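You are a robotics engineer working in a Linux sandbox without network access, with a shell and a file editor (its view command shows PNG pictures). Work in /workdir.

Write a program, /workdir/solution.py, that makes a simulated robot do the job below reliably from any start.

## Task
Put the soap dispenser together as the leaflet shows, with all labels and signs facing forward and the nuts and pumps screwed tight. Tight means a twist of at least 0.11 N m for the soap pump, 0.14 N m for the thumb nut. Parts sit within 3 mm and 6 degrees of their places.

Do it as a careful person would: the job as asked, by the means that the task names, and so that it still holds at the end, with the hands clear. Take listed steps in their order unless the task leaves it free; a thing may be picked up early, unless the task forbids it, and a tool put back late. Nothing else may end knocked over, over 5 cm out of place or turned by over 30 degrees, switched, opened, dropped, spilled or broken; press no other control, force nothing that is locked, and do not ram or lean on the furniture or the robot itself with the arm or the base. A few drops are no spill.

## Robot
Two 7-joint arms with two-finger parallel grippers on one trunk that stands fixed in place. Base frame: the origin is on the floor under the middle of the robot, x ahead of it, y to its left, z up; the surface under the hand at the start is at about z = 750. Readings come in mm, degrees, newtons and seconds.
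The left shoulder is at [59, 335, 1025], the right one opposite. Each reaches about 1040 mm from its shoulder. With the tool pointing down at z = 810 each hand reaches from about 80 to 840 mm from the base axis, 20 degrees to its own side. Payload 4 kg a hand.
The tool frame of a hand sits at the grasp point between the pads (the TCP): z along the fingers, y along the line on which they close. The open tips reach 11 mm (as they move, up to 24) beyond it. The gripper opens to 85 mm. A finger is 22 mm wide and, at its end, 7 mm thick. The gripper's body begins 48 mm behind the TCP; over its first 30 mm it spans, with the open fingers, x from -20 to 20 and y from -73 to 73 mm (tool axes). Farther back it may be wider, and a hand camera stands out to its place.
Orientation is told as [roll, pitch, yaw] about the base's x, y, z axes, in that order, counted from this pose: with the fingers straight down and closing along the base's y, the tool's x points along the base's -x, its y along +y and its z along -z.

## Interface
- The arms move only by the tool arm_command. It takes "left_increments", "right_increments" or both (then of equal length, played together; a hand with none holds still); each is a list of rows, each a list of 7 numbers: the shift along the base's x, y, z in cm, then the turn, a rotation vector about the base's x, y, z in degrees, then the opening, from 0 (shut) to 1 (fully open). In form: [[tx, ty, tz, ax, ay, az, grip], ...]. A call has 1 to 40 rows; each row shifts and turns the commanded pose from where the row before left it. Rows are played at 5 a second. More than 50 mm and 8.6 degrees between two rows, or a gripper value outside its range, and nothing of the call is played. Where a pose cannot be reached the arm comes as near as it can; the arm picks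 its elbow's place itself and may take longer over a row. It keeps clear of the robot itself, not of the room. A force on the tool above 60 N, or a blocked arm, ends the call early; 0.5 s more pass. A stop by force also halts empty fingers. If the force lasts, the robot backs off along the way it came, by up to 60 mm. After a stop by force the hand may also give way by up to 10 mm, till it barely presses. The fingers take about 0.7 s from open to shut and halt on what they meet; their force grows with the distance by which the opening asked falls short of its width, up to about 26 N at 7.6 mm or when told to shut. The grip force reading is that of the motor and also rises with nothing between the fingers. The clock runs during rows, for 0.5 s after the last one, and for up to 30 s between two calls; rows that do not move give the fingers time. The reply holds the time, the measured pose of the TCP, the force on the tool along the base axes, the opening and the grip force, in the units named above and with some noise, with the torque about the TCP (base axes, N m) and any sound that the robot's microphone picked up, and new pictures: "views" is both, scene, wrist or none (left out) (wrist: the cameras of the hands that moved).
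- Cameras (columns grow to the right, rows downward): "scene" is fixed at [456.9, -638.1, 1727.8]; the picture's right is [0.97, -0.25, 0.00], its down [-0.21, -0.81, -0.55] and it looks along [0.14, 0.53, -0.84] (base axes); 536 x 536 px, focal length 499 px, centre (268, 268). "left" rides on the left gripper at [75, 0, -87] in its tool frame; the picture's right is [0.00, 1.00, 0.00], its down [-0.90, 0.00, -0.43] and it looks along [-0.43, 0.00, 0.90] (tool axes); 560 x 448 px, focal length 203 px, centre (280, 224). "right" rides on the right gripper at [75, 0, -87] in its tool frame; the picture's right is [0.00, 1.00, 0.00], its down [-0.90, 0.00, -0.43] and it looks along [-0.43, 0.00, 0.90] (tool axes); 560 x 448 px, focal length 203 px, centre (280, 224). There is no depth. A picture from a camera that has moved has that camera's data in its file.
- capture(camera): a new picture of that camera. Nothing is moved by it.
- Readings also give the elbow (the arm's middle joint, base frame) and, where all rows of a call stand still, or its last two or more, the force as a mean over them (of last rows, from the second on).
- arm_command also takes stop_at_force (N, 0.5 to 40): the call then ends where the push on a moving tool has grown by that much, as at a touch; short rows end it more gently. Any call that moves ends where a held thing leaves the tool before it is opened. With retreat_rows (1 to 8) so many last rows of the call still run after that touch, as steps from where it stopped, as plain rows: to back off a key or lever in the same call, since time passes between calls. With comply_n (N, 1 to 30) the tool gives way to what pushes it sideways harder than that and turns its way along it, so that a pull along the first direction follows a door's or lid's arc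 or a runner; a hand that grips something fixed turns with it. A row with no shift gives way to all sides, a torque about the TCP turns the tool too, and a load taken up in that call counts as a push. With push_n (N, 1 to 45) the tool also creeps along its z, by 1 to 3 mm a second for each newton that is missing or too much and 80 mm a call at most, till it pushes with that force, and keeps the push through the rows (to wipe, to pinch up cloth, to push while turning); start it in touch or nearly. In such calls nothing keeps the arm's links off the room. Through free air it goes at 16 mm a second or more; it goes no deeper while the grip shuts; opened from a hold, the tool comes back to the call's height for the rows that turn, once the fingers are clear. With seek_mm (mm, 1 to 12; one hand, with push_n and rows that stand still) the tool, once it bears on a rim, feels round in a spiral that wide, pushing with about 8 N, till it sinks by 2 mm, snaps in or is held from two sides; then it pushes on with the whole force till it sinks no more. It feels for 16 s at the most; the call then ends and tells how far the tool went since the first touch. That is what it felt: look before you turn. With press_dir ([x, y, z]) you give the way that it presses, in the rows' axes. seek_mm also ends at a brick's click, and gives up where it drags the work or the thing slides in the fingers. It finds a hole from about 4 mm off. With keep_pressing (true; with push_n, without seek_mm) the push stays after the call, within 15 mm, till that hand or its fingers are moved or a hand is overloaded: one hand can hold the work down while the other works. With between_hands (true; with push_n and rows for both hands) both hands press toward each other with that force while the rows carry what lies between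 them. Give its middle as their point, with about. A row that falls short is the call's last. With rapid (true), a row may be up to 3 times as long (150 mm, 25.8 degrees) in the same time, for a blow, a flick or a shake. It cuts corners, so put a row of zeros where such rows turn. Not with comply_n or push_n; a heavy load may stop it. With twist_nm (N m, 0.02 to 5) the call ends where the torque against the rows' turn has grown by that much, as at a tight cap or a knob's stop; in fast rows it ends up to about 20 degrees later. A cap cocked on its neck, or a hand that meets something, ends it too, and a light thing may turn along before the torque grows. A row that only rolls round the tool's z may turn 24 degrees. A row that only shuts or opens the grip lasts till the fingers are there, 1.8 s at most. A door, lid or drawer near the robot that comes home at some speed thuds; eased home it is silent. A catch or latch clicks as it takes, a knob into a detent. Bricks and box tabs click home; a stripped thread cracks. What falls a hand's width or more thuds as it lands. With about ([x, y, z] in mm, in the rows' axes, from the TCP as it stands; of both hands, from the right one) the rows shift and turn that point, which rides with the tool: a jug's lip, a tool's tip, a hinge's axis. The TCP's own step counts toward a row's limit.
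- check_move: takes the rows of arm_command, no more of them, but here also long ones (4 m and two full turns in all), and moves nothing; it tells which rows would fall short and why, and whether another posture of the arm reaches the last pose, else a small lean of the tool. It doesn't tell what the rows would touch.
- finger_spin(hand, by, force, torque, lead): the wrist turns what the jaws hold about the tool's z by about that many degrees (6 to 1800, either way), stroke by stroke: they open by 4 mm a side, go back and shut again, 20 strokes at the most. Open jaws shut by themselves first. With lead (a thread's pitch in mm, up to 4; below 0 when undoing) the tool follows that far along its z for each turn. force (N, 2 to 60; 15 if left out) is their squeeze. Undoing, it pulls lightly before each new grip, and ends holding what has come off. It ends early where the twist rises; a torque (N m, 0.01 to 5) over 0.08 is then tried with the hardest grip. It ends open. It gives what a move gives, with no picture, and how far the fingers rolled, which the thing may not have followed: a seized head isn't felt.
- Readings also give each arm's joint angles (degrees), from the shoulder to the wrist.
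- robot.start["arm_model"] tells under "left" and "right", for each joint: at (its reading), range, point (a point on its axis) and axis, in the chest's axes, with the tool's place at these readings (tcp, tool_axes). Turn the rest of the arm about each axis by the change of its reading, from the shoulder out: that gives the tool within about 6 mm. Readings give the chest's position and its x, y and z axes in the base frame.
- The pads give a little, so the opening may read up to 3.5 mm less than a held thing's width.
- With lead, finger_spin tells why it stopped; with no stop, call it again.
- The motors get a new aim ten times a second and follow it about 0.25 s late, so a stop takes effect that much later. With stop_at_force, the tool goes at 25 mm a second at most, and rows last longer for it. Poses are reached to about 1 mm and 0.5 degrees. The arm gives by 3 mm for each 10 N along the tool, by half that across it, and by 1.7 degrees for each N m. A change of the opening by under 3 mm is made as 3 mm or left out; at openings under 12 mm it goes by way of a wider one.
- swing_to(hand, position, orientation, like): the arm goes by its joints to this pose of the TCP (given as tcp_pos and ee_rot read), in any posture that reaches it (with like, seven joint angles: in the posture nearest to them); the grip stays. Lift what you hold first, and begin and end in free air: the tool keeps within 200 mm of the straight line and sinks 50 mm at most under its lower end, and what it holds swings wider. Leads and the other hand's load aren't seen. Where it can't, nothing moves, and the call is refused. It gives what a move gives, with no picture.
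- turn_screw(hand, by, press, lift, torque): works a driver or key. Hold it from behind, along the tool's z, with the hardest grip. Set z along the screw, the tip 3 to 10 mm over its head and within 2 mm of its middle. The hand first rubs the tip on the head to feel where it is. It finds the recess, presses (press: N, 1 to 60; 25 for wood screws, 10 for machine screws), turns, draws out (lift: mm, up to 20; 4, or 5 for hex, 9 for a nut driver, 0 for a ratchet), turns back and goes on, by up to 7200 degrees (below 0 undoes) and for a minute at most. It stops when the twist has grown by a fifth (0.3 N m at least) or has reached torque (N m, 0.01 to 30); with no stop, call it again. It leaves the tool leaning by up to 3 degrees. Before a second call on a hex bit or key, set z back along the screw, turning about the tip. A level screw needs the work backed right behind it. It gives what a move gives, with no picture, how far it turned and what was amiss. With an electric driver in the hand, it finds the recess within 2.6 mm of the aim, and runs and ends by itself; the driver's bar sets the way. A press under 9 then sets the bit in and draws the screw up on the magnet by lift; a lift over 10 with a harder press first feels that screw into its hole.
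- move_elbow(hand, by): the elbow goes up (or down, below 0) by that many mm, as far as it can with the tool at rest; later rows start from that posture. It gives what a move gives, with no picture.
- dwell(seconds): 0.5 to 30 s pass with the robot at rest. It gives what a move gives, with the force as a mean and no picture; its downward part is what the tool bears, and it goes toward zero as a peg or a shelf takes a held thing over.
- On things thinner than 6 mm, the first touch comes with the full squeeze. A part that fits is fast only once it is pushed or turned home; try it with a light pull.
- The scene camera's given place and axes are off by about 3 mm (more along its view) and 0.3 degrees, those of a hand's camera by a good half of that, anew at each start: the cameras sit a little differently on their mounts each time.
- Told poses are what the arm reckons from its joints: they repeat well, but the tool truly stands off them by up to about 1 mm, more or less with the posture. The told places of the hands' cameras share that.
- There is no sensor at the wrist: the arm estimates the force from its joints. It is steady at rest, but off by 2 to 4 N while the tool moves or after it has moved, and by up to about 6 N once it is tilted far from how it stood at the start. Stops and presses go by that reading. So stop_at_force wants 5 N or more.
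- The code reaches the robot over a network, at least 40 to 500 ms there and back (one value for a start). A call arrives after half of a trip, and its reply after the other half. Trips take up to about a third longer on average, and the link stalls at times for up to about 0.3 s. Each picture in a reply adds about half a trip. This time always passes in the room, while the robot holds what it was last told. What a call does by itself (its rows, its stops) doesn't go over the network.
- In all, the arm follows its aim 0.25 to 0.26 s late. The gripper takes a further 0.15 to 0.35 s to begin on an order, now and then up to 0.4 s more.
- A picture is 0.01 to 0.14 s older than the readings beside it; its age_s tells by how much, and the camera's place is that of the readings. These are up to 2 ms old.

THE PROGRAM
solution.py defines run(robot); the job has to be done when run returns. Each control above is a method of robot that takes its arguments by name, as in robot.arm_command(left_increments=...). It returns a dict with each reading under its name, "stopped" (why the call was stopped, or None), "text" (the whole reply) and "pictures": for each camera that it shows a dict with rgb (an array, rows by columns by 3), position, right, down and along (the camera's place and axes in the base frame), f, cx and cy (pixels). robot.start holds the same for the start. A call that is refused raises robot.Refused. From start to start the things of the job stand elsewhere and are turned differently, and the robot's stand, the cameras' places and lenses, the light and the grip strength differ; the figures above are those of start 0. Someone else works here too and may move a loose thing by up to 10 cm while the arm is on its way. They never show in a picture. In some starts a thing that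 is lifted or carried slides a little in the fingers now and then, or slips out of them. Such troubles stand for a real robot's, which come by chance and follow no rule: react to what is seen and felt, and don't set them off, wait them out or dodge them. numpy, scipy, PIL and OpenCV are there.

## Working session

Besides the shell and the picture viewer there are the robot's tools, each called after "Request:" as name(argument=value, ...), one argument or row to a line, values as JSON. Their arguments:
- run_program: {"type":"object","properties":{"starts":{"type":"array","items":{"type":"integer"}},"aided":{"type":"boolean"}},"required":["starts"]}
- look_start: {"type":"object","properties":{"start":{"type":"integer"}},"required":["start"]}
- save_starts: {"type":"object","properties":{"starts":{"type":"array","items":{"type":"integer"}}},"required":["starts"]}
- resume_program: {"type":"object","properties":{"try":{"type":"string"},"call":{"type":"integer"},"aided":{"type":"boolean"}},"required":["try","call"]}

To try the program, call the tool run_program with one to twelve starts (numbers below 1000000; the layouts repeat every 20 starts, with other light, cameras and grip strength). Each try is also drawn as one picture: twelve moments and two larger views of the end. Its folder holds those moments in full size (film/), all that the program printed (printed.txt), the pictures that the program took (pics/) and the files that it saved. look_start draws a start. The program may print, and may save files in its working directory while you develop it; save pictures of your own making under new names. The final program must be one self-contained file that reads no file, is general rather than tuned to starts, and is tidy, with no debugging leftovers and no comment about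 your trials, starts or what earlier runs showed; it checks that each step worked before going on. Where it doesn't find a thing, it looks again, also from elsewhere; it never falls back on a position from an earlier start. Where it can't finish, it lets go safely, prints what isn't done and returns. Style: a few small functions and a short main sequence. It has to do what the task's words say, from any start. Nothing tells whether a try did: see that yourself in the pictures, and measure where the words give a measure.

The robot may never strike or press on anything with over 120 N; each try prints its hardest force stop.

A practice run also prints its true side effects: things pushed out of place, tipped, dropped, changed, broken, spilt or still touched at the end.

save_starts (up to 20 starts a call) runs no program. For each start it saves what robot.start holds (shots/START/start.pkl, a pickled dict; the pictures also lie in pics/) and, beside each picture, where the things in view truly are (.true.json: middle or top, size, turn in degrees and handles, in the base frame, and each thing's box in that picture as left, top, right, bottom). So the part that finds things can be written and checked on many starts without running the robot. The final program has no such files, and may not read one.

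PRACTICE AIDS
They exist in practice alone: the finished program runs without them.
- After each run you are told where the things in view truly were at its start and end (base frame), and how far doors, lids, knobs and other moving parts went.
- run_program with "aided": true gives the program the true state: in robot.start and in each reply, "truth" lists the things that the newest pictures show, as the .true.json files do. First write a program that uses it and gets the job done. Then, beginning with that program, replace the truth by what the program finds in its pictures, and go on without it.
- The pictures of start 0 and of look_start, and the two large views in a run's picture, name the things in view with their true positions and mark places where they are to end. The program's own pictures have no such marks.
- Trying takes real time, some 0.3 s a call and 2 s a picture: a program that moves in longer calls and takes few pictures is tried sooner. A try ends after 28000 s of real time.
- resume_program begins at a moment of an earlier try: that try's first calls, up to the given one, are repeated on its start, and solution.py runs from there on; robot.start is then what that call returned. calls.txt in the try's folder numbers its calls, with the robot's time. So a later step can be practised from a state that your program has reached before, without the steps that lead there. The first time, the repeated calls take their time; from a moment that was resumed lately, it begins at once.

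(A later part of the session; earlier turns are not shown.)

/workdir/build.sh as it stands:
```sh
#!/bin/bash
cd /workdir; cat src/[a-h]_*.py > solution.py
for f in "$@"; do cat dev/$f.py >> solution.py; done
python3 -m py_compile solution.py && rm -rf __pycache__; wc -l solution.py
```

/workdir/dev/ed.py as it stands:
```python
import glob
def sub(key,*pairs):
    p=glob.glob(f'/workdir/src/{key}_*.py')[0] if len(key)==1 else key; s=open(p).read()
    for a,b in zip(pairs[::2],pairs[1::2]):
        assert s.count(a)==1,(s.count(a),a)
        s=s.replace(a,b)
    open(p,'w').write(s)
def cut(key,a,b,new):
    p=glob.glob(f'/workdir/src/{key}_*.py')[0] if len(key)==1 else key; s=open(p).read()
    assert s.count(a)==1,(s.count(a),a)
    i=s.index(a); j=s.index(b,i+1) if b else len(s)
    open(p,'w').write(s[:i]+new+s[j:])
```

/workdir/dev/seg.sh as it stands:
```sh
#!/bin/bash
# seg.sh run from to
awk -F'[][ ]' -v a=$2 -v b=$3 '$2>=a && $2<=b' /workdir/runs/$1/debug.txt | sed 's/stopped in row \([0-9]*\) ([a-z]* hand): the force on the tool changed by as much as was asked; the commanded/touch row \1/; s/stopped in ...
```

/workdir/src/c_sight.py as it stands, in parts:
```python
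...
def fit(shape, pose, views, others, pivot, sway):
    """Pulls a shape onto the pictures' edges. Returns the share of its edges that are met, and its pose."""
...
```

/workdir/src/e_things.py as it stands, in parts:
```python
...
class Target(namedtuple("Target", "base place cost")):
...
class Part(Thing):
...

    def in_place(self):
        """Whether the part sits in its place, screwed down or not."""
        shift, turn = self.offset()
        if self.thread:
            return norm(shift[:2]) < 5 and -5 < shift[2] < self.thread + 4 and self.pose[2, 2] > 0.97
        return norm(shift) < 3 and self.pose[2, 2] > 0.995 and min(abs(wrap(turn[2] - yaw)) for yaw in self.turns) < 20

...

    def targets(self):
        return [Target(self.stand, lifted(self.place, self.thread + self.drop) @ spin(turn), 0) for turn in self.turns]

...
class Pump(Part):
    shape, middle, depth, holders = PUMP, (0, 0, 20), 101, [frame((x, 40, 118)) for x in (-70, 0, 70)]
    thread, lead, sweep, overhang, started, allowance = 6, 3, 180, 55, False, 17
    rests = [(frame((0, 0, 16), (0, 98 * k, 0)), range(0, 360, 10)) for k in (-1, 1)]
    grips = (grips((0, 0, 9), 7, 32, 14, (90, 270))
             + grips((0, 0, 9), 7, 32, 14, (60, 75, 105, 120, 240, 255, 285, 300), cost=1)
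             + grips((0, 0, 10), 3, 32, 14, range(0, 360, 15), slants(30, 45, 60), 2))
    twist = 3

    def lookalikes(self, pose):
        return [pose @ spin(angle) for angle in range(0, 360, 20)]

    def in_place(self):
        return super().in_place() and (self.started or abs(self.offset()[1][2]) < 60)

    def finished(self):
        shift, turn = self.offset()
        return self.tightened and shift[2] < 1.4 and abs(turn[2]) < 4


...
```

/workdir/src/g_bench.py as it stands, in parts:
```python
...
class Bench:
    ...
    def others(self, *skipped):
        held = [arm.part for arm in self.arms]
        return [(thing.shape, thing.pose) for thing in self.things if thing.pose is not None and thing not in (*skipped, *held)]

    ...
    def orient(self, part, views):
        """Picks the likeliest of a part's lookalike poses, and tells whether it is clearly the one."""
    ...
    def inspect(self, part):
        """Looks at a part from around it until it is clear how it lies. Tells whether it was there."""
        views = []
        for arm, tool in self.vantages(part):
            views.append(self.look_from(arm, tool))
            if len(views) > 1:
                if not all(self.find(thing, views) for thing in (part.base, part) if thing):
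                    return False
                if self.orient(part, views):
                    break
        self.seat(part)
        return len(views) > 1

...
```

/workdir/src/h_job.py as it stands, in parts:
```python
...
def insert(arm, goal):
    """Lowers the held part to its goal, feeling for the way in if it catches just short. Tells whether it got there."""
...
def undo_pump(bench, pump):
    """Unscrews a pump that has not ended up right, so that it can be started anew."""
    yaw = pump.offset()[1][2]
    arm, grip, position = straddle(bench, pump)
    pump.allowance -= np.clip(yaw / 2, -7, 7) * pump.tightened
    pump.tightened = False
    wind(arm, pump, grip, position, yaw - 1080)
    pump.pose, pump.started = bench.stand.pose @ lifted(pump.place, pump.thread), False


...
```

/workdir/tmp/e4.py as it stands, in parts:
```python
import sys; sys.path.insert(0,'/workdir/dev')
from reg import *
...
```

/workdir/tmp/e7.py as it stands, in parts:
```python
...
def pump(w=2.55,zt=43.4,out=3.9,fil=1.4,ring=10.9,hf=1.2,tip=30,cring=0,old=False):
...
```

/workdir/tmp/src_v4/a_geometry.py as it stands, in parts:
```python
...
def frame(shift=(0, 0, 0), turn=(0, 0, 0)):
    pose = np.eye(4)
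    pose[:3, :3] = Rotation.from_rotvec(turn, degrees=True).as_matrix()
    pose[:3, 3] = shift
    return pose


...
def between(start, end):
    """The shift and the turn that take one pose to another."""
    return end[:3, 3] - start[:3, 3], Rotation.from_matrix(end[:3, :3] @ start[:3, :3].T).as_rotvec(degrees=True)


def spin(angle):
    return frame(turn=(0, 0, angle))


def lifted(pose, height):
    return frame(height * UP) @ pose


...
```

```bash
cd /workdir && python3 - <<'E'
import sys; sys.path.insert(0,'/workdir/dev')
from ed import *
sub('e','''    def targets(self):
        return [Target(self.stand, lifted(''','''    def refine(self, views, others):
        """Measures more finely what matters most about the part."""

    def targets(self):
        return [Target(self.stand, lifted(''',
'''    def in_place(self):
        return super().in_place() and (self.started''','''    def refine(self, views, others):
        """The spout's direction is taken from each picture by itself, as each is a little off in its own way."""
        poses = [fit(self.shape, self.pose, [view], others, self.pose, (2, 2, 1, 0.01, 0.01, 6))[1] for view in views]
        self.pose = self.pose @ spin(np.median([between(frame(), inv(self.pose) @ pose)[1][2] for pose in poses]))

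    def in_place(self):
        return super().in_place() and (self.started''',
'shift[2] < 1.4 and','shift[2] < 1.6 and',
'thread, lead, sweep, overhang, started, allowance = 6, 3, 180, 55, False, 17','thread, lead, sweep, overhang = 6, 3, 180, 55\n    started, undone, allowance = False, False, 17')
sub('g','''                if self.orient(part, views):
                    break
''','''                if self.orient(part, views):
                    part.refine(views, self.others(part))
                    break
''')
sub('h','''    pump.allowance -= np.clip(yaw / 2, -7, 7) * pump.tightened
    pump.tightened = False
''','''    if pump.tightened and pump.undone:
        pump.allowance -= np.clip(yaw / 2, -7, 7)
    pump.tightened, pump.undone = False, True
''')
E
./build.sh debug; grep -c "orient.*pump True" runs/042_*/debug.txt; grep -c "orient.*pump False" runs/042_*/debug.txt
```

```text
1346 solution.py
runs/042_start13/debug.txt:23
runs/042_start20/debug.txt:16
runs/042_start41/debug.txt:12
runs/042_start43/debug.txt:18
runs/042_start47/debug.txt:12
runs/042_start48/debug.txt:12
runs/042_start13/debug.txt:0
runs/042_start20/debug.txt:0
runs/042_start41/debug.txt:0
runs/042_start43/debug.txt:0
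runs/042_start47/debug.txt:0
runs/042_start48/debug.txt:0
```

Request:
run_program(
  starts=[49,54,55,58,59,51,62,64,65,66,70,76],
  aided=true,
)

```text
start 49: the program ran to its end; ended at 2174 s after 868 calls; force stops 0; side effects: none; picture: runs/043_start49/film.png
truly, at the start (base frame, mm): dispenser stand middle [488.0, -113.0, 817.0], turned 61.0 degrees; shampoo refill middle [541.0, 178.0, 825.0], turned 117.0 degrees; shampoo sign middle [480.0, 170.0, 772.0], turned -90.0 degrees; conditioner refill middle [717.0, 132.0, 817.0], turned 87.0 degrees; conditioner sign middle [480.0, 98.0, 772.0], turned -90.0 degrees; body wash refill middle [615.0, 170.0, 825.0], turned -87.0 degrees; body wash sign middle [480.0, 242.0, 772.0], turned -90.0 degrees; lock plate middle [660.0, -142.0, 774.0], turned -90.0 degrees; soap pump middle [622.0, -356.0, 842.0], turned -95.0 degrees; soap pump middle [616.0, -425.0, 842.0], turned -95.0 degrees; soap pump middle [611.0, -495.0, 842.0], turned -95.0 degrees; thumb nut middle [447.0, -341.0, 757.0], turned 10.0 degrees; thumb nut middle [450.0, -414.0, 757.0], turned -53.0 degrees; refill board middle [555.0, 170.0, 758.0], turned -90.0 degrees; pump board middle [584.0, -423.0, 809.0], turned -95.0 degrees
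truly, at the end (base frame, mm): dispenser stand middle [486.0, -112.0, 817.0], turned 61.0 degrees; shampoo refill middle [439.0, -165.0, 829.0], turned 59.0 degrees; shampoo sign middle [484.0, -190.0, 776.0], turned 60.0 degrees; conditioner refill middle [473.0, -104.0, 829.0], turned 59.0 degrees; conditioner sign middle [518.0, -130.0, 776.0], turned 61.0 degrees; body wash refill middle [508.0, -43.0, 829.0], turned 59.0 degrees; body wash sign middle [552.0, -69.0, 776.0], turned 61.0 degrees; lock plate middle [472.0, -105.0, 872.0], turned -119.0 degrees; soap pump middle [446.0, -169.0, 855.0], turned 61.0 degrees; soap pump middle [480.0, -108.0, 855.0], turned 61.0 degrees; soap pump middle [515.0, -47.0, 855.0], turned 61.0 degrees; thumb nut middle [412.0, -213.0, 883.0], turned 64.0 degrees; thumb nut middle [535.0, 5.0, 883.0], turned -5.0 degrees; pump board middle [584.0, -423.0, 809.0], turned -95.0 degrees
left thumb nut: the left thumb nut is not where it was
The dispenser is complete.

start 54: the program ran to its end; ended at 3376 s after 1176 calls; force stops 0; side effects: none; picture: runs/043_start54/film.png
truly, at the start (base frame, mm): dispenser stand middle [494.0, -58.0, 817.0], turned -51.0 degrees; shampoo refill middle [545.0, 210.0, 825.0], turned -81.0 degrees; shampoo sign middle [480.0, 220.0, 772.0], turned -90.0 degrees; conditioner refill middle [595.0, 298.0, 825.0], turned -95.0 degrees; conditioner sign middle [480.0, 148.0, 772.0], turned -90.0 degrees; body wash refill middle [615.0, 220.0, 825.0], turned -87.0 degrees; body wash sign middle [480.0, 292.0, 772.0], turned -90.0 degrees; lock plate middle [682.0, -92.0, 774.0], turned -90.0 degrees; soap pump middle [608.0, -326.0, 842.0], turned -90.0 degrees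; soap pump middle [607.0, -396.0, 842.0], turned -90.0 degrees; soap pump middle [607.0, -466.0, 842.0], turned -90.0 degrees; thumb nut middle [485.0, -525.0, 757.0], turned -119.0 degrees; thumb nut middle [509.0, -309.0, 765.0], turned -163.0 degrees; refill board middle [555.0, 220.0, 758.0], turned -90.0 degrees; pump board middle [575.0, -396.0, 809.0], turned -90.0 degrees; plate rest middle [682.0, -92.0, 760.0], turned -90.0 degrees
truly, at the end (base frame, mm): dispenser stand middle [496.0, -56.0, 817.0], turned -52.0 degrees; shampoo refill middle [465.0, 9.0, 829.0], turned -54.0 degrees; shampoo sign middle [421.0, 222.0, 752.0], turned 71.0 degrees; conditioner refill middle [508.0, -47.0, 829.0], turned -54.0 degrees; conditioner sign middle [467.0, -78.0, 776.0], turned -52.0 degrees; body wash refill middle [550.0, -102.0, 829.0], turned -54.0 degrees; body wash sign middle [510.0, -133.0, 776.0], turned -52.0 degrees; lock plate middle [509.0, -47.0, 872.0], turned 127.0 degrees; soap pump middle [459.0, 4.0, 855.0], turned -52.0 degrees; soap pump middle [501.0, -52.0, 855.0], turned -52.0 degrees; thumb nut middle [432.0, 52.0, 883.0], turned 92.0 degrees; pump board middle [588.0, -388.0, 809.0], turned -87.0 degrees
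left thumb nut: it slipped out of the fingers
left thumb nut: the left thumb nut is not where it was
shampoo sign: it slipped out of the fingers
shampoo sign: there is no room to take it
shampoo sign: there is no room to take it
shampoo sign: there is no room to take it
shampoo sign: there is no room to take it
shampoo sign: there is no room to take it
shampoo sign: there is no room to take it
shampoo sign: there is no room to take it
shampoo sign: there is no room to take it
shampoo sign: there is no room to take it
shampoo sign: there is no room to take it
shampoo sign: there is no room to take it
Not done: shampoo sign

start 55: the program ran to its end; ended at 2136 s after 819 calls; force stops 0; side effects: none; picture: runs/043_start55/film.png
truly, at the start (base frame, mm): dispenser stand middle [386.0, -96.0, 817.0], turned 105.0 degrees; shampoo refill middle [484.0, 126.0, 825.0], turned -84.0 degrees; shampoo sign middle [379.0, 205.0, 772.0], turned -90.0 degrees; conditioner refill middle [494.0, 282.0, 825.0], turned -95.0 degrees; conditioner sign middle [379.0, 133.0, 772.0], turned -90.0 degrees; body wash refill middle [514.0, 204.0, 825.0], turned -87.0 degrees; body wash sign middle [379.0, 277.0, 772.0], turned -90.0 degrees; lock plate middle [557.0, -78.0, 774.0], turned -88.0 degrees; soap pump middle [522.0, -324.0, 842.0], turned -91.0 degrees; soap pump middle [521.0, -394.0, 842.0], turned -91.0 degrees; soap pump middle [520.0, -464.0, 842.0], turned -91.0 degrees; thumb nut middle [410.0, -485.0, 765.0], turned 139.0 degrees; thumb nut middle [490.0, -523.0, 757.0], turned 172.0 degrees; refill board middle [454.0, 204.0, 758.0], turned -90.0 degrees; pump board middle [489.0, -394.0, 809.0], turned -91.0 degrees; plate rest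 middle [557.0, -78.0, 760.0], turned -88.0 degrees
truly, at the end (base frame, mm): dispenser stand middle [386.0, -93.0, 817.0], turned 105.0 degrees; shampoo refill middle [390.0, -165.0, 829.0], turned 104.0 degrees; shampoo sign middle [439.0, -151.0, 776.0], turned 105.0 degrees; conditioner refill middle [372.0, -97.0, 829.0], turned 104.0 degrees; conditioner sign middle [421.0, -84.0, 776.0], turned 105.0 degrees; body wash refill middle [354.0, -30.0, 829.0], turned 104.0 degrees; body wash sign middle [402.0, -16.0, 776.0], turned 105.0 degrees; lock plate middle [372.0, -97.0, 872.0], turned -75.0 degrees; soap pump middle [397.0, -163.0, 855.0], turned 105.0 degrees; soap pump middle [379.0, -95.0, 855.0], turned 105.0 degrees; soap pump middle [361.0, -27.0, 855.0], turned 106.0 degrees; thumb nut middle [404.0, -218.0, 883.0], turned -175.0 degrees; thumb nut middle [340.0, 24.0, 883.0], turned 46.0 degrees; pump board middle [489.0, -394.0, 809.0], turned -91.0 degrees
The dispenser is complete.

start 58: the program ran to its end; ended at 2461 s after 975 calls; force stops 0; side effects: none; picture: runs/043_start58/film.png
truly, at the start (base frame, mm): dispenser stand middle [441.0, 35.0, 817.0], turned -118.0 degrees; shampoo refill middle [490.0, 289.0, 825.0], turned 110.0 degrees; shampoo sign middle [430.0, 370.0, 772.0], turned -90.0 degrees; conditioner refill middle [545.0, 448.0, 825.0], turned -95.0 degrees; conditioner sign middle [430.0, 298.0, 772.0], turned -90.0 degrees; body wash refill middle [565.0, 370.0, 825.0], turned -87.0 degrees; body wash sign middle [430.0, 442.0, 772.0], turned -90.0 degrees; lock plate middle [612.0, 62.0, 774.0], turned -90.0 degrees; soap pump middle [537.0, -223.0, 842.0], turned -102.0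 degrees; soap pump middle [522.0, -292.0, 842.0], turned -102.0 degrees; soap pump middle [508.0, -360.0, 842.0], turned -102.0 degrees; thumb nut middle [406.0, -365.0, 765.0], turned 53.0 degrees; pump board middle [491.0, -285.0, 809.0], turned -102.0 degrees; refill board middle [505.0, 370.0, 758.0], turned -90.0 degrees; plate rest middle [612.0, 62.0, 760.0], turned -90.0 degrees
truly, at the end (base frame, mm): dispenser stand middle [440.0, 36.0, 817.0], turned -118.0 degrees; shampoo refill middle [486.0, 90.0, 829.0], turned -119.0 degrees; shampoo sign middle [441.0, 114.0, 776.0], turned -118.0 degrees; conditioner refill middle [453.0, 28.0, 829.0], turned -120.0 degrees; conditioner sign middle [409.0, 52.0, 776.0], turned -118.0 degrees; body wash refill middle [420.0, -33.0, 829.0], turned -120.0 degrees; body wash sign middle [375.0, -9.0, 776.0], turned -119.0 degrees; lock plate middle [453.0, 28.0, 872.0], turned -118.0 degrees; soap pump middle [479.0, 94.0, 855.0], turned -118.0 degrees; soap pump middle [446.0, 32.0, 855.0], turned -119.0 degrees; soap pump middle [413.0, -29.0, 855.0], turned -120.0 degrees; thumb nut middle [394.0, -82.0, 883.0], turned 0.0 degrees; thumb nut middle [512.0, 139.0, 883.0], turned 59.0 degrees; refill board middle [505.0, 370.0, 758.0], turned -90.0 degrees; pump board middle [491.0, -285.0, 809.0], turned -102.0 degrees
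body wash pump: the fingers met something
body wash pump: the fingers met something
body wash pump: the fingers met something
body wash pump: the fingers met something
body wash pump: the fingers met something
body wash pump: the fingers met something
The dispenser is complete.

start 59: the program ran to its end; ended at 2337 s after 900 calls; force stops 0; side effects: none; picture: runs/043_start59/film.png
truly, at the start (base frame, mm): dispenser stand middle [469.0, -6.0, 817.0], turned -88.0 degrees; shampoo refill middle [604.0, 243.0, 825.0], turned 53.0 degrees; shampoo sign middle [430.0, 320.0, 772.0], turned -90.0 degrees; conditioner refill middle [545.0, 398.0, 825.0], turned -95.0 degrees; conditioner sign middle [430.0, 248.0, 772.0], turned -90.0 degrees; body wash refill middle [565.0, 320.0, 825.0], turned -87.0 degrees; body wash sign middle [430.0, 392.0, 772.0], turned -90.0 degrees; lock plate middle [597.0, -8.0, 774.0], turned -82.0 degrees; soap pump middle [536.0, -281.0, 842.0], turned -103.0 degrees; soap pump middle [520.0, -349.0, 842.0], turned -103.0 degrees; soap pump middle [504.0, -418.0, 842.0], turned -103.0 degrees; thumb nut middle [588.0, -299.0, 765.0], turned -101.0 degrees; thumb nut middle [480.0, -269.0, 765.0], turned 17.0 degrees; refill board middle [505.0, 320.0, 758.0], turned -90.0 degrees; pump board middle [489.0, -342.0, 809.0], turned -103.0 degrees
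truly, at the end (base frame, mm): dispenser stand middle [469.0, -5.0, 817.0], turned -88.0 degrees; shampoo refill middle [481.0, 65.0, 829.0], turned -89.0 degrees; shampoo sign middle [430.0, 63.0, 776.0], turned -88.0 degrees; conditioner refill middle [484.0, -5.0, 829.0], turned -89.0 degrees; conditioner sign middle [433.0, -7.0, 776.0], turned -88.0 degrees; body wash refill middle [487.0, -75.0, 829.0], turned -89.0 degrees; body wash sign middle [436.0, -77.0, 776.0], turned -88.0 degrees; lock plate middle [484.0, -4.0, 872.0], turned -88.0 degrees; soap pump middle [473.0, 65.0, 855.0], turned -86.0 degrees; soap pump middle [479.0, -75.0, 855.0], turned -88.0 degrees; soap pump middle [476.0, -5.0, 855.0], turned -86.0 degrees; thumb nut middle [489.0, -130.0, 883.0], turned -153.0 degrees; thumb nut middle [479.0, 120.0, 883.0], turned 52.0 degrees; pump board middle [489.0, -342.0, 809.0], turned -103.0 degrees; refill board middle [505.0, 320.0, 758.0], turned -90.0 degrees
The dispenser is complete.

start 51: the program ran to its end; ended at 2197 s after 858 calls; force stops 0; side effects: none; picture: runs/043_start51/film.png
truly, at the start (base frame, mm): dispenser stand middle [330.0, -76.0, 817.0], turned -138.0 degrees; shampoo refill middle [392.0, 215.0, 825.0], turned 68.0 degrees; shampoo sign middle [330.0, 220.0, 772.0], turned -90.0 degrees; conditioner refill middle [445.0, 298.0, 825.0], turned -95.0 degrees; conditioner sign middle [330.0, 148.0, 772.0], turned -90.0 degrees; body wash refill middle [465.0, 220.0, 825.0], turned -87.0 degrees; body wash sign middle [330.0, 292.0, 772.0], turned -90.0 degrees; lock plate middle [520.0, -95.0, 774.0], turned -90.0 degrees; soap pump middle [477.0, -322.0, 842.0], turned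 -103.0 degrees; soap pump middle [462.0, -390.0, 842.0], turned -103.0 degrees; soap pump middle [447.0, -459.0, 842.0], turned -103.0 degrees; thumb nut middle [276.0, -298.0, 757.0], turned -115.0 degrees; thumb nut middle [423.0, -316.0, 765.0], turned -93.0 degrees; pump board middle [431.0, -383.0, 809.0], turned -103.0 degrees; refill board middle [405.0, 220.0, 758.0], turned -90.0 degrees; dispenser leaflet middle [721.0, -155.0, 883.0], turned -77.0 degrees
truly, at the end (base frame, mm): dispenser stand middle [330.0, -76.0, 817.0], turned -138.0 degrees; shampoo refill middle [392.0, -41.0, 829.0], turned -139.0 degrees; shampoo sign middle [359.0, -2.0, 776.0], turned -139.0 degrees; conditioner refill middle [340.0, -87.0, 829.0], turned -139.0 degrees; conditioner sign middle [307.0, -49.0, 776.0], turned -139.0 degrees; body wash refill middle [288.0, -134.0, 829.0], turned -140.0 degrees; body wash sign middle [254.0, -96.0, 776.0], turned -138.0 degrees; lock plate middle [340.0, -86.0, 872.0], turned -138.0 degrees; soap pump middle [387.0, -35.0, 855.0], turned -138.0 degrees; soap pump middle [283.0, -128.0, 855.0], turned -138.0 degrees; soap pump middle [335.0, -81.0, 855.0], turned -137.0 degrees; thumb nut middle [433.0, -4.0, 883.0], turned 176.0 degrees; thumb nut middle [247.0, -171.0, 883.0], turned 166.0 degrees; pump board middle [431.0, -383.0, 809.0], turned -103.0 degrees
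left thumb nut: the left thumb nut is not where it was
The dispenser is complete.

start 62: the program ran to its end; ended at 2441 s after 933 calls; force stops 0; side effects: none; picture: runs/043_start62/film.png
truly, at the start (base frame, mm): dispenser stand middle [407.0, -11.0, 817.0], turned -103.0 degrees; shampoo refill middle [484.0, 214.0, 825.0], turned 97.0 degrees; shampoo sign middle [380.0, 320.0, 772.0], turned -90.0 degrees; conditioner refill middle [495.0, 398.0, 825.0], turned -95.0 degrees; conditioner sign middle [380.0, 248.0, 772.0], turned -90.0 degrees; body wash refill middle [633.0, 275.0, 774.0], turned -18.0 degrees; body wash sign middle [380.0, 392.0, 772.0], turned -90.0 degrees; lock plate middle [549.0, -5.0, 774.0], turned -96.0 degrees; soap pump middle [508.0, -251.0, 842.0], turned -92.0 degrees; soap pump middle [506.0, -321.0, 842.0], turned -92.0 degrees; soap pump middle [504.0, -391.0, 842.0], turned -92.0 degrees; thumb nut middle [305.0, -388.0, 757.0], turned -42.0 degrees; thumb nut middle [565.0, -267.0, 765.0], turned -156.0 degrees; refill board middle [455.0, 320.0, 758.0], turned -90.0 degrees; pump board middle [474.0, -320.0, 809.0], turned -92.0 degrees; plate rest middle [549.0, -5.0, 760.0], turned -96.0 degrees
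truly, at the end (base frame, mm): dispenser stand middle [406.0, -11.0, 817.0], turned -103.0 degrees; shampoo refill middle [436.0, 54.0, 829.0], turned -104.0 degrees; shampoo sign middle [386.0, 66.0, 776.0], turned -103.0 degrees; conditioner refill middle [421.0, -14.0, 829.0], turned -104.0 degrees; conditioner sign middle [371.0, -3.0, 776.0], turned -103.0 degrees; body wash refill middle [405.0, -82.0, 829.0], turned -104.0 degrees; body wash sign middle [355.0, -71.0, 776.0], turned -103.0 degrees; lock plate middle [421.0, -13.0, 872.0], turned -103.0 degrees; soap pump middle [397.0, -81.0, 855.0], turned -102.0 degrees; thumb nut middle [393.0, -136.0, 883.0], turned -47.0 degrees; pump board middle [474.0, -320.0, 809.0], turned -92.0 degrees; refill board middle [455.0, 320.0, 758.0], turned -90.0 degrees
The dispenser is complete.

start 64: the program ran to its end; ended at 2569 s after 958 calls; force stops 0; side effects: none; picture: runs/043_start64/film.png
truly, at the start (base frame, mm): dispenser stand middle [430.0, 54.0, 817.0], turned -112.0 degrees; shampoo refill middle [560.0, 166.0, 779.0], turned -177.0 degrees; shampoo sign middle [430.0, 370.0, 772.0], turned -90.0 degrees; conditioner refill middle [545.0, 448.0, 825.0], turned -95.0 degrees; conditioner sign middle [430.0, 298.0, 772.0], turned -90.0 degrees; body wash refill middle [565.0, 370.0, 825.0], turned -87.0 degrees; body wash sign middle [430.0, 442.0, 772.0], turned -90.0 degrees; lock plate middle [634.0, 59.0, 774.0], turned -90.0 degrees; soap pump middle [459.0, -161.0, 842.0], turned -90.0 degrees; soap pump middle [458.0, -231.0, 842.0], turned -90.0 degrees; soap pump middle [457.0, -301.0, 842.0], turned -90.0 degrees; thumb nut middle [456.0, -370.0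, 757.0], turned 76.0 degrees; thumb nut middle [408.0, -369.0, 757.0], turned 0.0 degrees; refill board middle [505.0, 370.0, 758.0], turned -90.0 degrees; pump board middle [426.0, -231.0, 809.0], turned -90.0 degrees; plate rest middle [634.0, 59.0, 760.0], turned -90.0 degrees
truly, at the end (base frame, mm): dispenser stand middle [430.0, 54.0, 817.0], turned -113.0 degrees; shampoo refill middle [470.0, 113.0, 829.0], turned -114.0 degrees; shampoo sign middle [423.0, 133.0, 776.0], turned -113.0 degrees; conditioner refill middle [443.0, 49.0, 829.0], turned -114.0 degrees; conditioner sign middle [396.0, 68.0, 776.0], turned -112.0 degrees; body wash refill middle [417.0, -16.0, 829.0], turned -114.0 degrees; body wash sign middle [370.0, 4.0, 776.0], turned -112.0 degrees; lock plate middle [444.0, 48.0, 872.0], turned -113.0 degrees; soap pump middle [409.0, -13.0, 855.0], turned -112.0 degrees; soap pump middle [436.0, 52.0, 855.0], turned -113.0 degrees; thumb nut middle [395.0, -67.0, 883.0], turned -94.0 degrees; refill board middle [505.0, 370.0, 758.0], turned -90.0 degrees; pump board middle [426.0, -231.0, 809.0], turned -90.0 degrees
body wash sign: the arm fell short
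body wash sign: the arm fell short
body wash sign: the arm fell short
body wash sign: the arm fell short
body wash sign: the arm fell short
body wash sign: the arm fell short
The dispenser is complete.

start 65: the program ran to its end; ended at 2401 s after 877 calls; force stops 0; side effects: none; picture: runs/043_start65/film.png
truly, at the start (base frame, mm): dispenser stand middle [449.0, -37.0, 817.0], turned -81.0 degrees; shampoo refill middle [474.0, 162.0, 825.0], turned 81.0 degrees; shampoo sign middle [430.0, 270.0, 772.0], turned -90.0 degrees; conditioner refill middle [545.0, 348.0, 825.0], turned -95.0 degrees; conditioner sign middle [430.0, 198.0, 772.0], turned -90.0 degrees; body wash refill middle [565.0, 270.0, 825.0], turned -87.0 degrees; body wash sign middle [430.0, 342.0, 772.0], turned -90.0 degrees; lock plate middle [616.0, -18.0, 774.0], turned -80.0 degrees; soap pump middle [526.0, -306.0, 842.0], turned -82.0 degrees; soap pump middle [536.0, -375.0, 842.0], turned -82.0 degrees; soap pump middle [546.0, -445.0, 842.0], turned -82.0 degrees; thumb nut middle [440.0, -473.0, 765.0], turned 37.0 degrees; thumb nut middle [500.0, -238.0, 757.0], turned -119.0 degrees; pump board middle [504.0, -380.0, 809.0], turned -82.0 degrees; refill board middle [505.0, 270.0, 758.0], turned -90.0 degrees; plate rest middle [616.0, -18.0, 760.0], turned -80.0 degrees
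truly, at the end (base frame, mm): dispenser stand middle [450.0, -37.0, 817.0], turned -81.0 degrees; shampoo refill middle [454.0, 35.0, 829.0], turned -82.0 degrees; shampoo sign middle [404.0, 27.0, 776.0], turned -81.0 degrees; conditioner refill middle [465.0, -34.0, 829.0], turned -82.0 degrees; conditioner sign middle [414.0, -42.0, 776.0], turned -81.0 degrees; body wash refill middle [476.0, -103.0, 829.0], turned -82.0 degrees; body wash sign middle [426.0, -111.0, 776.0], turned -81.0 degrees; lock plate middle [465.0, -35.0, 872.0], turned -81.0 degrees; soap pump middle [468.0, -104.0, 855.0], turned -83.0 degrees; soap pump middle [457.0, -36.0, 855.0], turned -80.0 degrees; thumb nut middle [445.0, 89.0, 883.0], turned 78.0 degrees; thumb nut middle [484.0, -158.0, 883.0], turned -167.0 degrees; pump board middle [504.0, -380.0, 809.0], turned -82.0 degrees; refill board middle [505.0, 270.0, 758.0], turned -90.0 degrees
The dispenser is complete.

start 66: the program ran to its end; ended at 2286 s after 923 calls; force stops 0; side effects: none; picture: runs/043_start66/film.png
truly, at the start (base frame, mm): dispenser stand middle [427.0, -35.0, 817.0], turned -135.0 degrees; shampoo refill middle [543.0, 128.0, 774.0], turned 178.0 degrees; shampoo sign middle [430.0, 320.0, 772.0], turned -90.0 degrees; conditioner refill middle [545.0, 398.0, 825.0], turned -95.0 degrees; conditioner sign middle [430.0, 248.0, 772.0], turned -90.0 degrees; body wash refill middle [565.0, 320.0, 825.0], turned -87.0 degrees; body wash sign middle [430.0, 392.0, 772.0], turned -90.0 degrees; lock plate middle [628.0, -21.0, 774.0], turned -92.0 degrees; soap pump middle [531.0, -237.0, 842.0], turned -89.0 degrees; soap pump middle [532.0, -307.0, 842.0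], turned -89.0 degrees; soap pump middle [533.0, -377.0, 842.0], turned -89.0 degrees; thumb nut middle [614.0, -331.0, 757.0], turned 27.0 degrees; thumb nut middle [631.0, -262.0, 757.0], turned 38.0 degrees; refill board middle [505.0, 320.0, 758.0], turned -90.0 degrees; pump board middle [500.0, -307.0, 809.0], turned -89.0 degrees; plate rest middle [628.0, -21.0, 760.0], turned -92.0 degrees
truly, at the end (base frame, mm): dispenser stand middle [427.0, -35.0, 817.0], turned -135.0 degrees; shampoo refill middle [487.0, 4.0, 829.0], turned -136.0 degrees; shampoo sign middle [452.0, 40.0, 776.0], turned -135.0 degrees; conditioner refill middle [438.0, -46.0, 829.0], turned -136.0 degrees; body wash refill middle [389.0, -95.0, 829.0], turned -136.0 degrees; body wash sign middle [353.0, -60.0, 776.0], turned -134.0 degrees; lock plate middle [438.0, -45.0, 872.0], turned -135.0 degrees; soap pump middle [482.0, 10.0, 855.0], turned -134.0 degrees; soap pump middle [432.0, -40.0, 855.0], turned -134.0 degrees; soap pump middle [383.0, -90.0, 855.0], turned -132.0 degrees; thumb nut middle [350.0, -134.0, 883.0], turned 61.0 degrees; thumb nut middle [526.0, 43.0, 883.0], turned 72.0 degrees; pump board middle [500.0, -307.0, 809.0], turned -89.0 degrees; refill board middle [505.0, 320.0, 758.0], turned -90.0 degrees
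The dispenser is complete.

start 70: the program ran to its end; ended at 2848 s after 1021 calls; force stops 0; side effects: none; picture: runs/043_start70/film.png
truly, at the start (base frame, mm): dispenser stand middle [388.0, -97.0, 817.0], turned -89.0 degrees; shampoo refill middle [447.0, 132.0, 825.0], turned -164.0 degrees; shampoo sign middle [380.0, 220.0, 772.0], turned -90.0 degrees; conditioner refill middle [495.0, 298.0, 825.0], turned -95.0 degrees; conditioner sign middle [380.0, 148.0, 772.0], turned -90.0 degrees; body wash refill middle [515.0, 220.0, 825.0], turned -87.0 degrees; body wash sign middle [380.0, 292.0, 772.0], turned -90.0 degrees; lock plate middle [539.0, -58.0, 774.0], turned -91.0 degrees; soap pump middle [487.0, -335.0, 842.0], turned -90.0 degrees; soap pump middle [487.0, -405.0, 842.0], turned -90.0 degrees; soap pump middle [487.0, -475.0, 842.0], turned -90.0 degrees; thumb nut middle [510.0, -285.0, 762.0], turned 179.0 degrees; thumb nut middle [357.0, -281.0, 761.0], turned -173.0 degrees; pump board middle [455.0, -405.0, 809.0], turned -90.0 degrees; refill board middle [455.0, 220.0, 758.0], turned -90.0 degrees; plate rest middle [539.0, -58.0, 760.0], turned -91.0 degrees
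truly, at the end (base frame, mm): dispenser stand middle [388.0, -97.0, 817.0], turned -89.0 degrees; shampoo refill middle [402.0, -27.0, 829.0], turned -90.0 degrees; shampoo sign middle [351.0, -28.0, 776.0], turned -89.0 degrees; conditioner refill middle [403.0, -97.0, 829.0], turned -90.0 degrees; conditioner sign middle [353.0, -98.0, 776.0], turned -89.0 degrees; body wash refill middle [405.0, -167.0, 829.0], turned -90.0 degrees; body wash sign middle [354.0, -168.0, 776.0], turned -89.0 degrees; lock plate middle [403.0, -96.0, 872.0], turned -89.0 degrees; soap pump middle [394.0, -27.0, 855.0], turned -88.0 degrees; soap pump middle [395.0, -97.0, 855.0], turned -89.0 degrees; soap pump middle [397.0, -167.0, 855.0], turned -89.0 degrees; thumb nut middle [406.0, -222.0, 883.0], turned 125.0 degrees; thumb nut middle [400.0, 28.0, 883.0], turned -79.0 degrees; pump board middle [455.0, -405.0, 809.0], turned -90.0 degrees
left thumb nut: it slipped out of the fingers
right thumb nut: there is no room to take it
The dispenser is complete.

start 76: the program ran to its end; ended at 2165 s after 844 calls; force stops 0; side effects: none; picture: runs/043_start76/film.png
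truly, at the start (base frame, mm): dispenser stand middle [529.0, -120.0, 817.0], turned -78.0 degrees; shampoo refill middle [646.0, 125.0, 825.0], turned 18.0 degrees; shampoo sign middle [480.0, 220.0, 772.0], turned -90.0 degrees; conditioner refill middle [595.0, 298.0, 825.0], turned -95.0 degrees; conditioner sign middle [480.0, 148.0, 772.0], turned -90.0 degrees; body wash refill middle [615.0, 220.0, 825.0], turned -87.0 degrees; body wash sign middle [480.0, 292.0, 772.0], turned -90.0 degrees; lock plate middle [664.0, -110.0, 774.0], turned -93.0 degrees; soap pump middle [600.0, -361.0, 842.0], turned -99.0 degrees; soap pump middle [590.0, -430.0, 842.0], turned -99.0 degrees; soap pump middle [579.0, -499.0, 842.0], turned -99.0 degrees; thumb nut middle [636.0, -488.0, 765.0], turned -92.0 degrees; thumb nut middle [489.0, -419.0, 765.0], turned -175.0 degrees; pump board middle [558.0, -425.0, 809.0], turned -99.0 degrees; refill board middle [555.0, 220.0, 758.0], turned -90.0 degrees; plate rest middle [664.0, -110.0, 760.0], turned -93.0 degrees
truly, at the end (base frame, mm): dispenser stand middle [529.0, -119.0, 817.0], turned -78.0 degrees; shampoo refill middle [529.0, -48.0, 829.0], turned -79.0 degrees; shampoo sign middle [480.0, -58.0, 776.0], turned -78.0 degrees; conditioner refill middle [544.0, -116.0, 829.0], turned -79.0 degrees; conditioner sign middle [494.0, -127.0, 776.0], turned -78.0 degrees; body wash refill middle [558.0, -185.0, 829.0], turned -79.0 degrees; body wash sign middle [508.0, -196.0, 776.0], turned -78.0 degrees; lock plate middle [544.0, -116.0, 872.0], turned -78.0 degrees; soap pump middle [521.0, -50.0, 855.0], turned -76.0 degrees; soap pump middle [536.0, -118.0, 855.0], turned -77.0 degrees; soap pump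 middle [550.0, -186.0, 855.0], turned -78.0 degrees; thumb nut middle [569.0, -239.0, 883.0], turned 2.0 degrees; thumb nut middle [518.0, 6.0, 883.0], turned -171.0 degrees; pump board middle [558.0, -425.0, 809.0], turned -99.0 degrees
The dispenser is complete.
```

```bash
cd /workdir; dev/seg.sh 043_start58 675 720 200 | grep -v "IN_PLACE\|orient" | head -50; grep -n "TROUBLE\|===== done\|SCREW_P\|UNDO\|FINAL" runs/043_start58/debug.txt | tail -22 | cut -c1-170
```

```text
[676 1617s]  look r 426.3,-42.6,1076.2 lean 26,16 yaw -58 roll 95/101 HOLD change [-3.  -0.   2.4] [-0.   0.8  0.4] held ERR [-8.1 11.7 -3.2] y-132 T0
[676 1617s]   find stand 1 v True q 0.77/0.77 n1 440.3,35.3,750.0 y-118.1 t0.0 ERR [ 0.3 -0.7  0.5] y-0 T0 0.1s
[679 1622s]  look r 426.4,-40.8,1032.8 lean 25,16 yaw -58 roll 98/104 held ERR [-8.3 11.6 -2.9] y-131 T1
[679 1622s]   find stand 2 v True q 0.76/0.76 n1 440.2,35.2,750.0 y-118.0 t0.0 ERR [ 0.2 -0.8  0.5] y0 T0 0.1s
[679 1622s]  insert goal 425.9,-41.1,919.6 aim err [0.4 0.2 0.2] [-0.1 -0.2 -0. ]
[681 1634s]    > r touch row 9  [426.1, -40.6, 925.2] F [-1.3, -0.6, 3.1] [-0.09, -0.22, -0.13] gap 31.7
[682 1641s]    > r stopped in row 2 (right hand): it sank and bears again, or is held from two sides; the commanded pos the right tool went since the first touch: [-2.6, 0.4, -9.3] [423.7, -40.1, 916.
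[683 1642s]  inserted True [-1.6  1.  -3.8] [-0.1  0.1 -0.2]
[683 1642s]  let go r 424.3,-40.1,915.8 lean 25,16 yaw -58 roll 103/113 70.0,14.1,134.2 y-0.2 t0.2
[688 1653s]  look r 447.9,-86.1,975.1 lean 0,0 yaw 118 roll -87/-101
[690 1660s]  look r 363.6,-10.1,974.7 lean -0,0 yaw -22 roll 97/104
[690 1660s]   find stand 2 v True q 0.79/0.79 n1 439.8,36.4,750.0 y-118.1 t0.0 ERR [-0.2  0.4  0.5] y-0 T0 0.2s
[690 1660s]   find body wash pump 2 v True q 0.60/0.60 n1 420.1,-33.1,887.7 y-121.1 t0.0 ERR [-8.3 11.8  0.7] y-136 T0 0.2s
[690 1660s] PLAN body wash pump right grip [  0.    0.   25.6  -0.    0.  -90. ] to stand 70.0,16.0,138.0 y0.0 t0.0 rolls 57 -76 1.2s
[693 1669s]  look r 420.4,-32.9,971.1 lean 0,0 yaw -75 roll 57/58
[693 1669s]   find body wash pump 1 v True q 0.64/0.64 n1 420.1,-32.6,889.5 y14.1 t0.0 ERR [-0.1  1.2  2.5] y-1 T0 0.1s
[695 1671s]  look r 420.4,-33.1,971.8 lean 0,0 yaw -76 roll 56/58
[695 1671s]   find body wash pump 2 v True q 0.67/0.67 n1 420.8,-32.9,888.8 y12.6 t0.0 ERR [0.4 0.7 1.8] y-2 T0 0.2s
[698 1682s]  picked body wash pump r 420.1,-32.7,1021.9 lean 0,-0 yaw -78 roll 55/56 gap 32.0
[701 1688s]  look r 420.7,-32.8,1074.5 lean -0,0 yaw 152 roll -65/-73 held ERR [ 1.5 -0.1  1.1] y-2 T0
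[701 1688s]   find stand 1 v True q 0.79/0.79 n1 439.9,35.5,750.0 y-118.0 t0.0 ERR [-0.1 -0.5  0.5] y-0 T0 0.1s
[704 1693s]  look r 420.7,-33.9,1026.1 lean -0,-0 yaw 152 roll -65/-74 held ERR [ 0.9 -0.1  1.6] y-2 T0
[704 1693s]   find stand 2 v True q 0.81/0.81 n1 439.7,35.6,750.0 y-118.1 t0.0 ERR [-0.3 -0.4  0.5] y-0 T0 0.2s
[704 1693s]  insert goal 421.1,-33.8,913.5 aim err [-0.5 -0.  -0.2] [ 0.1 -0.1  0.1]
[706 1704s]    > r touch row 7  [421.3, -33.1, 923.1] F [0.3, -2.0, 1.4] [0.24, -0.03, -0.2] gap 32.0
[707 1722s]    > r  the right tool went since the first touch: [3.9, -4.8, 0.6] [425.0, -38.0, 914.8] F [-1.8, 12.0, 10.1] [0.23, -0.13, -0.16] gap 32.0
[708 1723s]    > r touch row 5  [422.2, -36.8, 914.5] F [-3.7, 1.5, 1.5] [0.08, -0.19, -0.13] gap 32.0
[708 1723s]  inserted True [ 1.1 -3.   1. ] [ 1.1 -0.  -0.4]
[708 1723s]  let go r 422.2,-36.8,914.5 lean 1,-0 yaw 151 roll -64/-75 71.7,18.2,139.0 y-0.4 t1.1
[713 1730s]  look r 449.0,-89.9,974.9 lean 0,-0 yaw 117 roll -88/-102
[715 1738s]  look r 367.5,-14.5,974.4 lean -0,0 yaw -23 roll 95/104
[715 1738s]   find stand 2 v True q 0.78/0.78 n1 439.7,36.3,750.0 y-118.1 t0.0 ERR [-0.3  0.3  0.5] y-0 T0 0.2s
[715 1738s]   find body wash pump 2 v True q 0.73/0.73 n1 420.7,-33.2,888.2 y-114.1 t0.0 ERR [ 0.8 -0.2  0.2] y1 T0 0.2s
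[715 1738s] SCREW_PUMP body wash pump [0.3 0.  6.1] [-0.  -0.   3.1]
[720 1752s]  look l 420.2,-33.3,970.6 lean 0,-0 yaw 155 roll 25/27
[720 1752s]   find stand 1 v True q 0.85/0.85 n1 439.7,35.4,750.0 y-118.2 t0.0 ERR [-0.3 -0.6  0.5] y-0 T0 0.1s
347:[432 1030s] ===== done right thumb nut True
382:[466 1118s] SCREW_PUMP shampoo pump [-0.1  0.1  5.9] [-0.  -0.   1.4]
395:[510 1212s] FINAL shampoo pump True [ 0.  -0.  -0.4] [ 0.  -0.   0.8] ERR [ 1.1 -0.7  0.6] y1 T0
396:[510 1212s] ===== done shampoo pump True
428:[540 1294s] SCREW_PUMP conditioner pump [0.1 0.1 5.8] [-0.  -0.   0.9]
443:[586 1393s] FINAL conditioner pump True [ 0.  -0.  -0.2] [ 0.  -0.  -0.1] ERR [ 0.1 -0.4  0.8] y1 T0
444:[586 1393s] ===== done conditioner pump True
461:[599 1431s] TROUBLE the fingers met something @ grasp<pick<advance<persist<assemble<run
475:[611 1464s] TROUBLE the fingers met something @ grasp<pick<advance<persist<assemble<run
489:[623 1492s] TROUBLE the fingers met something @ grasp<pick<advance<persist<assemble<run
490:[623 1492s] ===== done body wash pump False
505:[635 1516s] TROUBLE the fingers met something @ grasp<pick<advance<persist<assemble<run
519:[647 1545s] TROUBLE the fingers met something @ grasp<pick<advance<persist<assemble<run
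533:[659 1578s] TROUBLE the fingers met something @ grasp<pick<advance<persist<assemble<run
534:[659 1578s] ===== done body wash pump False
588:[715 1738s] SCREW_PUMP body wash pump [0.3 0.  6.1] [-0.  -0.   3.1]
603:[761 1837s] FINAL body wash pump True [ 0.  -0.1 -0.6] [ 0.   0.  -1.7] ERR [ 1.  -0.9  0.4] y0 T0
604:[761 1837s] ===== done body wash pump True
693:[842 2071s] ===== done shampoo sign True
782:[922 2300s] ===== done conditioner sign True
835:[970 2446s] ===== done body wash sign True
841:[975 2461s] ===== done parking True
```

```bash
cd /workdir && grep -n -B9 -A3 "TROUBLE" runs/043_start64/debug.txt | grep -v "IN_PLACE\|orient" | head -34 | cut -c1-330; grep -n "PLAN.*sign\|TROUBLE\|done" runs/043_start64/debug.txt | tail -16 | cut -c1-170
```

```text
730-[886 2356s]   find refill board 1 v True q 0.67/0.67 n1 506.0,370.8,750.0 y-90.0 t0.0 ERR [1.  0.8 0. ] y0 T0 0.1s
731-[889 2366s]  look l 423.5,443.1,822.3 lean 0,-24 yaw 0 roll 40/-9
732-[889 2366s]   find refill board 2 v True q 0.65/0.65 n1 505.5,370.7,750.0 y-90.0 t0.0 ERR [0.5 0.7 0. ] y0 T0 0.1s
733-[892 2372s]  picked body wash sign l 423.7,443.3,804.8 lean 0,-24 yaw 0 roll 33/-15 gap 52.0
734-[893 2376s]  unwind l 423.1,442.8,983.0 lean -0,-24 yaw -0 roll 19/157 [-97.6, 27.6, -96.0, 122.8, -140.7, -40.8, -18.9]
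735-[894 2378s] REFUSED swing_to it found no way there; nothing moved
736-[894 2378s]      -> l 423.0,442.5,1042.5 lean -0,-24 yaw -0 roll 16/158 [-103.8, 28.6, -107.4, 114.8, -145.4, -52.9, -15.8]
737-[895 2386s]    > arm_command l  left hand out of reach, approached as far as the arm can: row 38 (row 38: joint 6, 7 at its end (1 is at the shoulder); short by 7.0 mm and 7.0 degrees) [377.5, 103.9, 996.8] F [1.3, -0.1, 0.3] [-0.11, 0.36, 0.03] gap 52.0
738-[896 2387s]    > arm_command l  left hand out of reach, approached as far as the arm can: row 1 (row 1: joint 6, 7 at its end (1 is at the shoulder); short by 8.0 mm and 8.0 degrees) [376.5, 104.0, 996.8] F [1.1, 0.6, 0.0] [-0.09, 0.5, -0.06] gap 52.0
739:[896 2387s] TROUBLE the arm fell short @ follow<travel<look_from<home_in<put<advance<persist
740-[896 2387s]  unwind l 376.5,104.0,996.8 lean -7,-23 yaw 64 roll -175/-49 [-2.2, 70.5, -127.8, 119.8, -103.3, -117.3, 175.3]
741-[897 2388s]    > arm_command l  left hand out of reach, approached as far as the arm can: row 1 (row 1: joint 6, 7 at its end (1 is at the shoulder); short by 19.0 mm and 0.0 degrees) [375.0, 103.6, 1005.3] F [1.6, -0.2, -0.3] [0.05, 0.25, -0.11] gap 52.0
742:[897 2388s] TROUBLE the arm fell short @ follow<rise<unwind<travel<recover<persist
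743-[897 2388s]  unwind l 375.0,103.6,1005.3 lean -7,-23 yaw 64 roll -176/-50 [-2.2, 69.4, -128.3, 118.8, -104.1, -117.4, 175.7]
744-[898 2389s]    > arm_command l  left hand out of reach, approached as far as the arm can: row 1 (row 1: joint 6, 7 at its end (1 is at the shoulder); short by 13.0 mm and 0.0 degrees) [373.0, 102.8, 1015.7] F [1.5, -0.2, -0.8] [-0.15, 0.25, -0.12] gap 52.0
745:[898 2389s] TROUBLE the arm fell short @ follow<rise<unwind<travel<recover<persist
746-[898 2389s] ===== done body wash sign False
747-[898 2389s] ===== body wash sign
748-[898 2389s]  unwind l 373.0,102.8,1015.7 lean -7,-23 yaw 64 roll -175/-49 [-2.0, 67.7, -128.5, 117.7, -105.0, -117.6, 175.4]
749-[899 2390s]    > arm_command l  left hand out of reach, approached as far as the arm can: row 1 (row 1: joint 6, 7 at its end (1 is at the shoulder); short by 30.0 mm and 0.0 degrees) [371.6, 103.1, 1021.3] F [0.8, -0.5, -1.0] [-0.13, 0.23, -0.2] gap 52.0
750:[899 2390s] TROUBLE the arm fell short @ follow<rise<unwind<travel<recover<persist
751-[899 2390s]  unwind l 371.6,103.1,1021.3 lean -7,-23 yaw 64 roll -176/-50 [-2.1, 67.1, -128.9, 117.1, -105.6, -117.7, 175.6]
752-[900 2391s]    > arm_command l  left hand out of reach, approached as far as the arm can: row 1 (row 1: joint 6, 7 at its end (1 is at the shoulder); short by 21.0 mm and 0.0 degrees) [369.7, 102.8, 1030.5] F [0.6, 0.0, 0.1] [-0.05, 0.33, -0.16] gap 52.0
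753:[900 2391s] TROUBLE the arm fell short @ follow<rise<unwind<travel<recover<persist
754-[900 2391s]  unwind l 369.7,102.8,1030.5 lean -7,-23 yaw 65 roll -175/-50 [-2.3, 65.8, -129.4, 116.3, -106.3, -117.6, 175.4]
755-[901 2391s]    > arm_command l  left hand out of reach, approached as far as the arm can: row 1 (row 1: joint 6, 7 at its end (1 is at the shoulder); short by 16.0 mm and 0.0 degrees) [368.6, 103.3, 1035.7] F [1.0, -0.2, -0.7] [-0.13, 0.14, -0.09] gap 52.0
756:[901 2391s] TROUBLE the arm fell short @ follow<rise<unwind<travel<recover<persist
757-[901 2391s] ===== done body wash sign False
758-[901 2391s] ===== body wash sign
759-[901 2391s]  unwind l 368.6,103.3,1035.7 lean -7,-23 yaw 65 roll -176/-50 [-2.4, 65.2, -129.8, 115.7, -106.8, -117.8, 175.6]
621:[792 2074s] ===== done shampoo sign True
643:[806 2120s] PLAN conditioner sign left grip [  0.    0.   34.8  -0.    0.  -90. ] to refill board 72.0,-75.0,8.0 y180.0 t0.0 rolls 22 -158 0.5s
677:[839 2213s] PLAN conditioner sign left grip [-0.  -6.8 33.3 24.  -0.  90. ] to stand 0.0,-35.0,12.0 y0.0 t0.0 rolls 10 -46 0.1s
710:[872 2310s] ===== done conditioner sign True
728:[882 2344s] PLAN body wash sign left grip [-0.  -6.8 33.3 24.  -0.  90. ] to stand 70.0,-35.0,12.0 y0.0 t0.0 rolls -17 -56 0.1s
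739:[896 2387s] TROUBLE the arm fell short @ follow<travel<look_from<home_in<put<advance<persist
742:[897 2388s] TROUBLE the arm fell short @ follow<rise<unwind<travel<recover<persist
745:[898 2389s] TROUBLE the arm fell short @ follow<rise<unwind<travel<recover<persist
746:[898 2389s] ===== done body wash sign False
750:[899 2390s] TROUBLE the arm fell short @ follow<rise<unwind<travel<recover<persist
753:[900 2391s] TROUBLE the arm fell short @ follow<rise<unwind<travel<recover<persist
756:[901 2391s] TROUBLE the arm fell short @ follow<rise<unwind<travel<recover<persist
757:[901 2391s] ===== done body wash sign False
780:[919 2451s] PLAN body wash sign left grip [-0.  -6.8 33.3 24.  -0.  90. ] to stand 70.0,-35.0,12.0 y0.0 t0.0 rolls -17 -56 0.1s
813:[953 2558s] ===== done body wash sign True
817:[956 2569s] ===== done parking True
```

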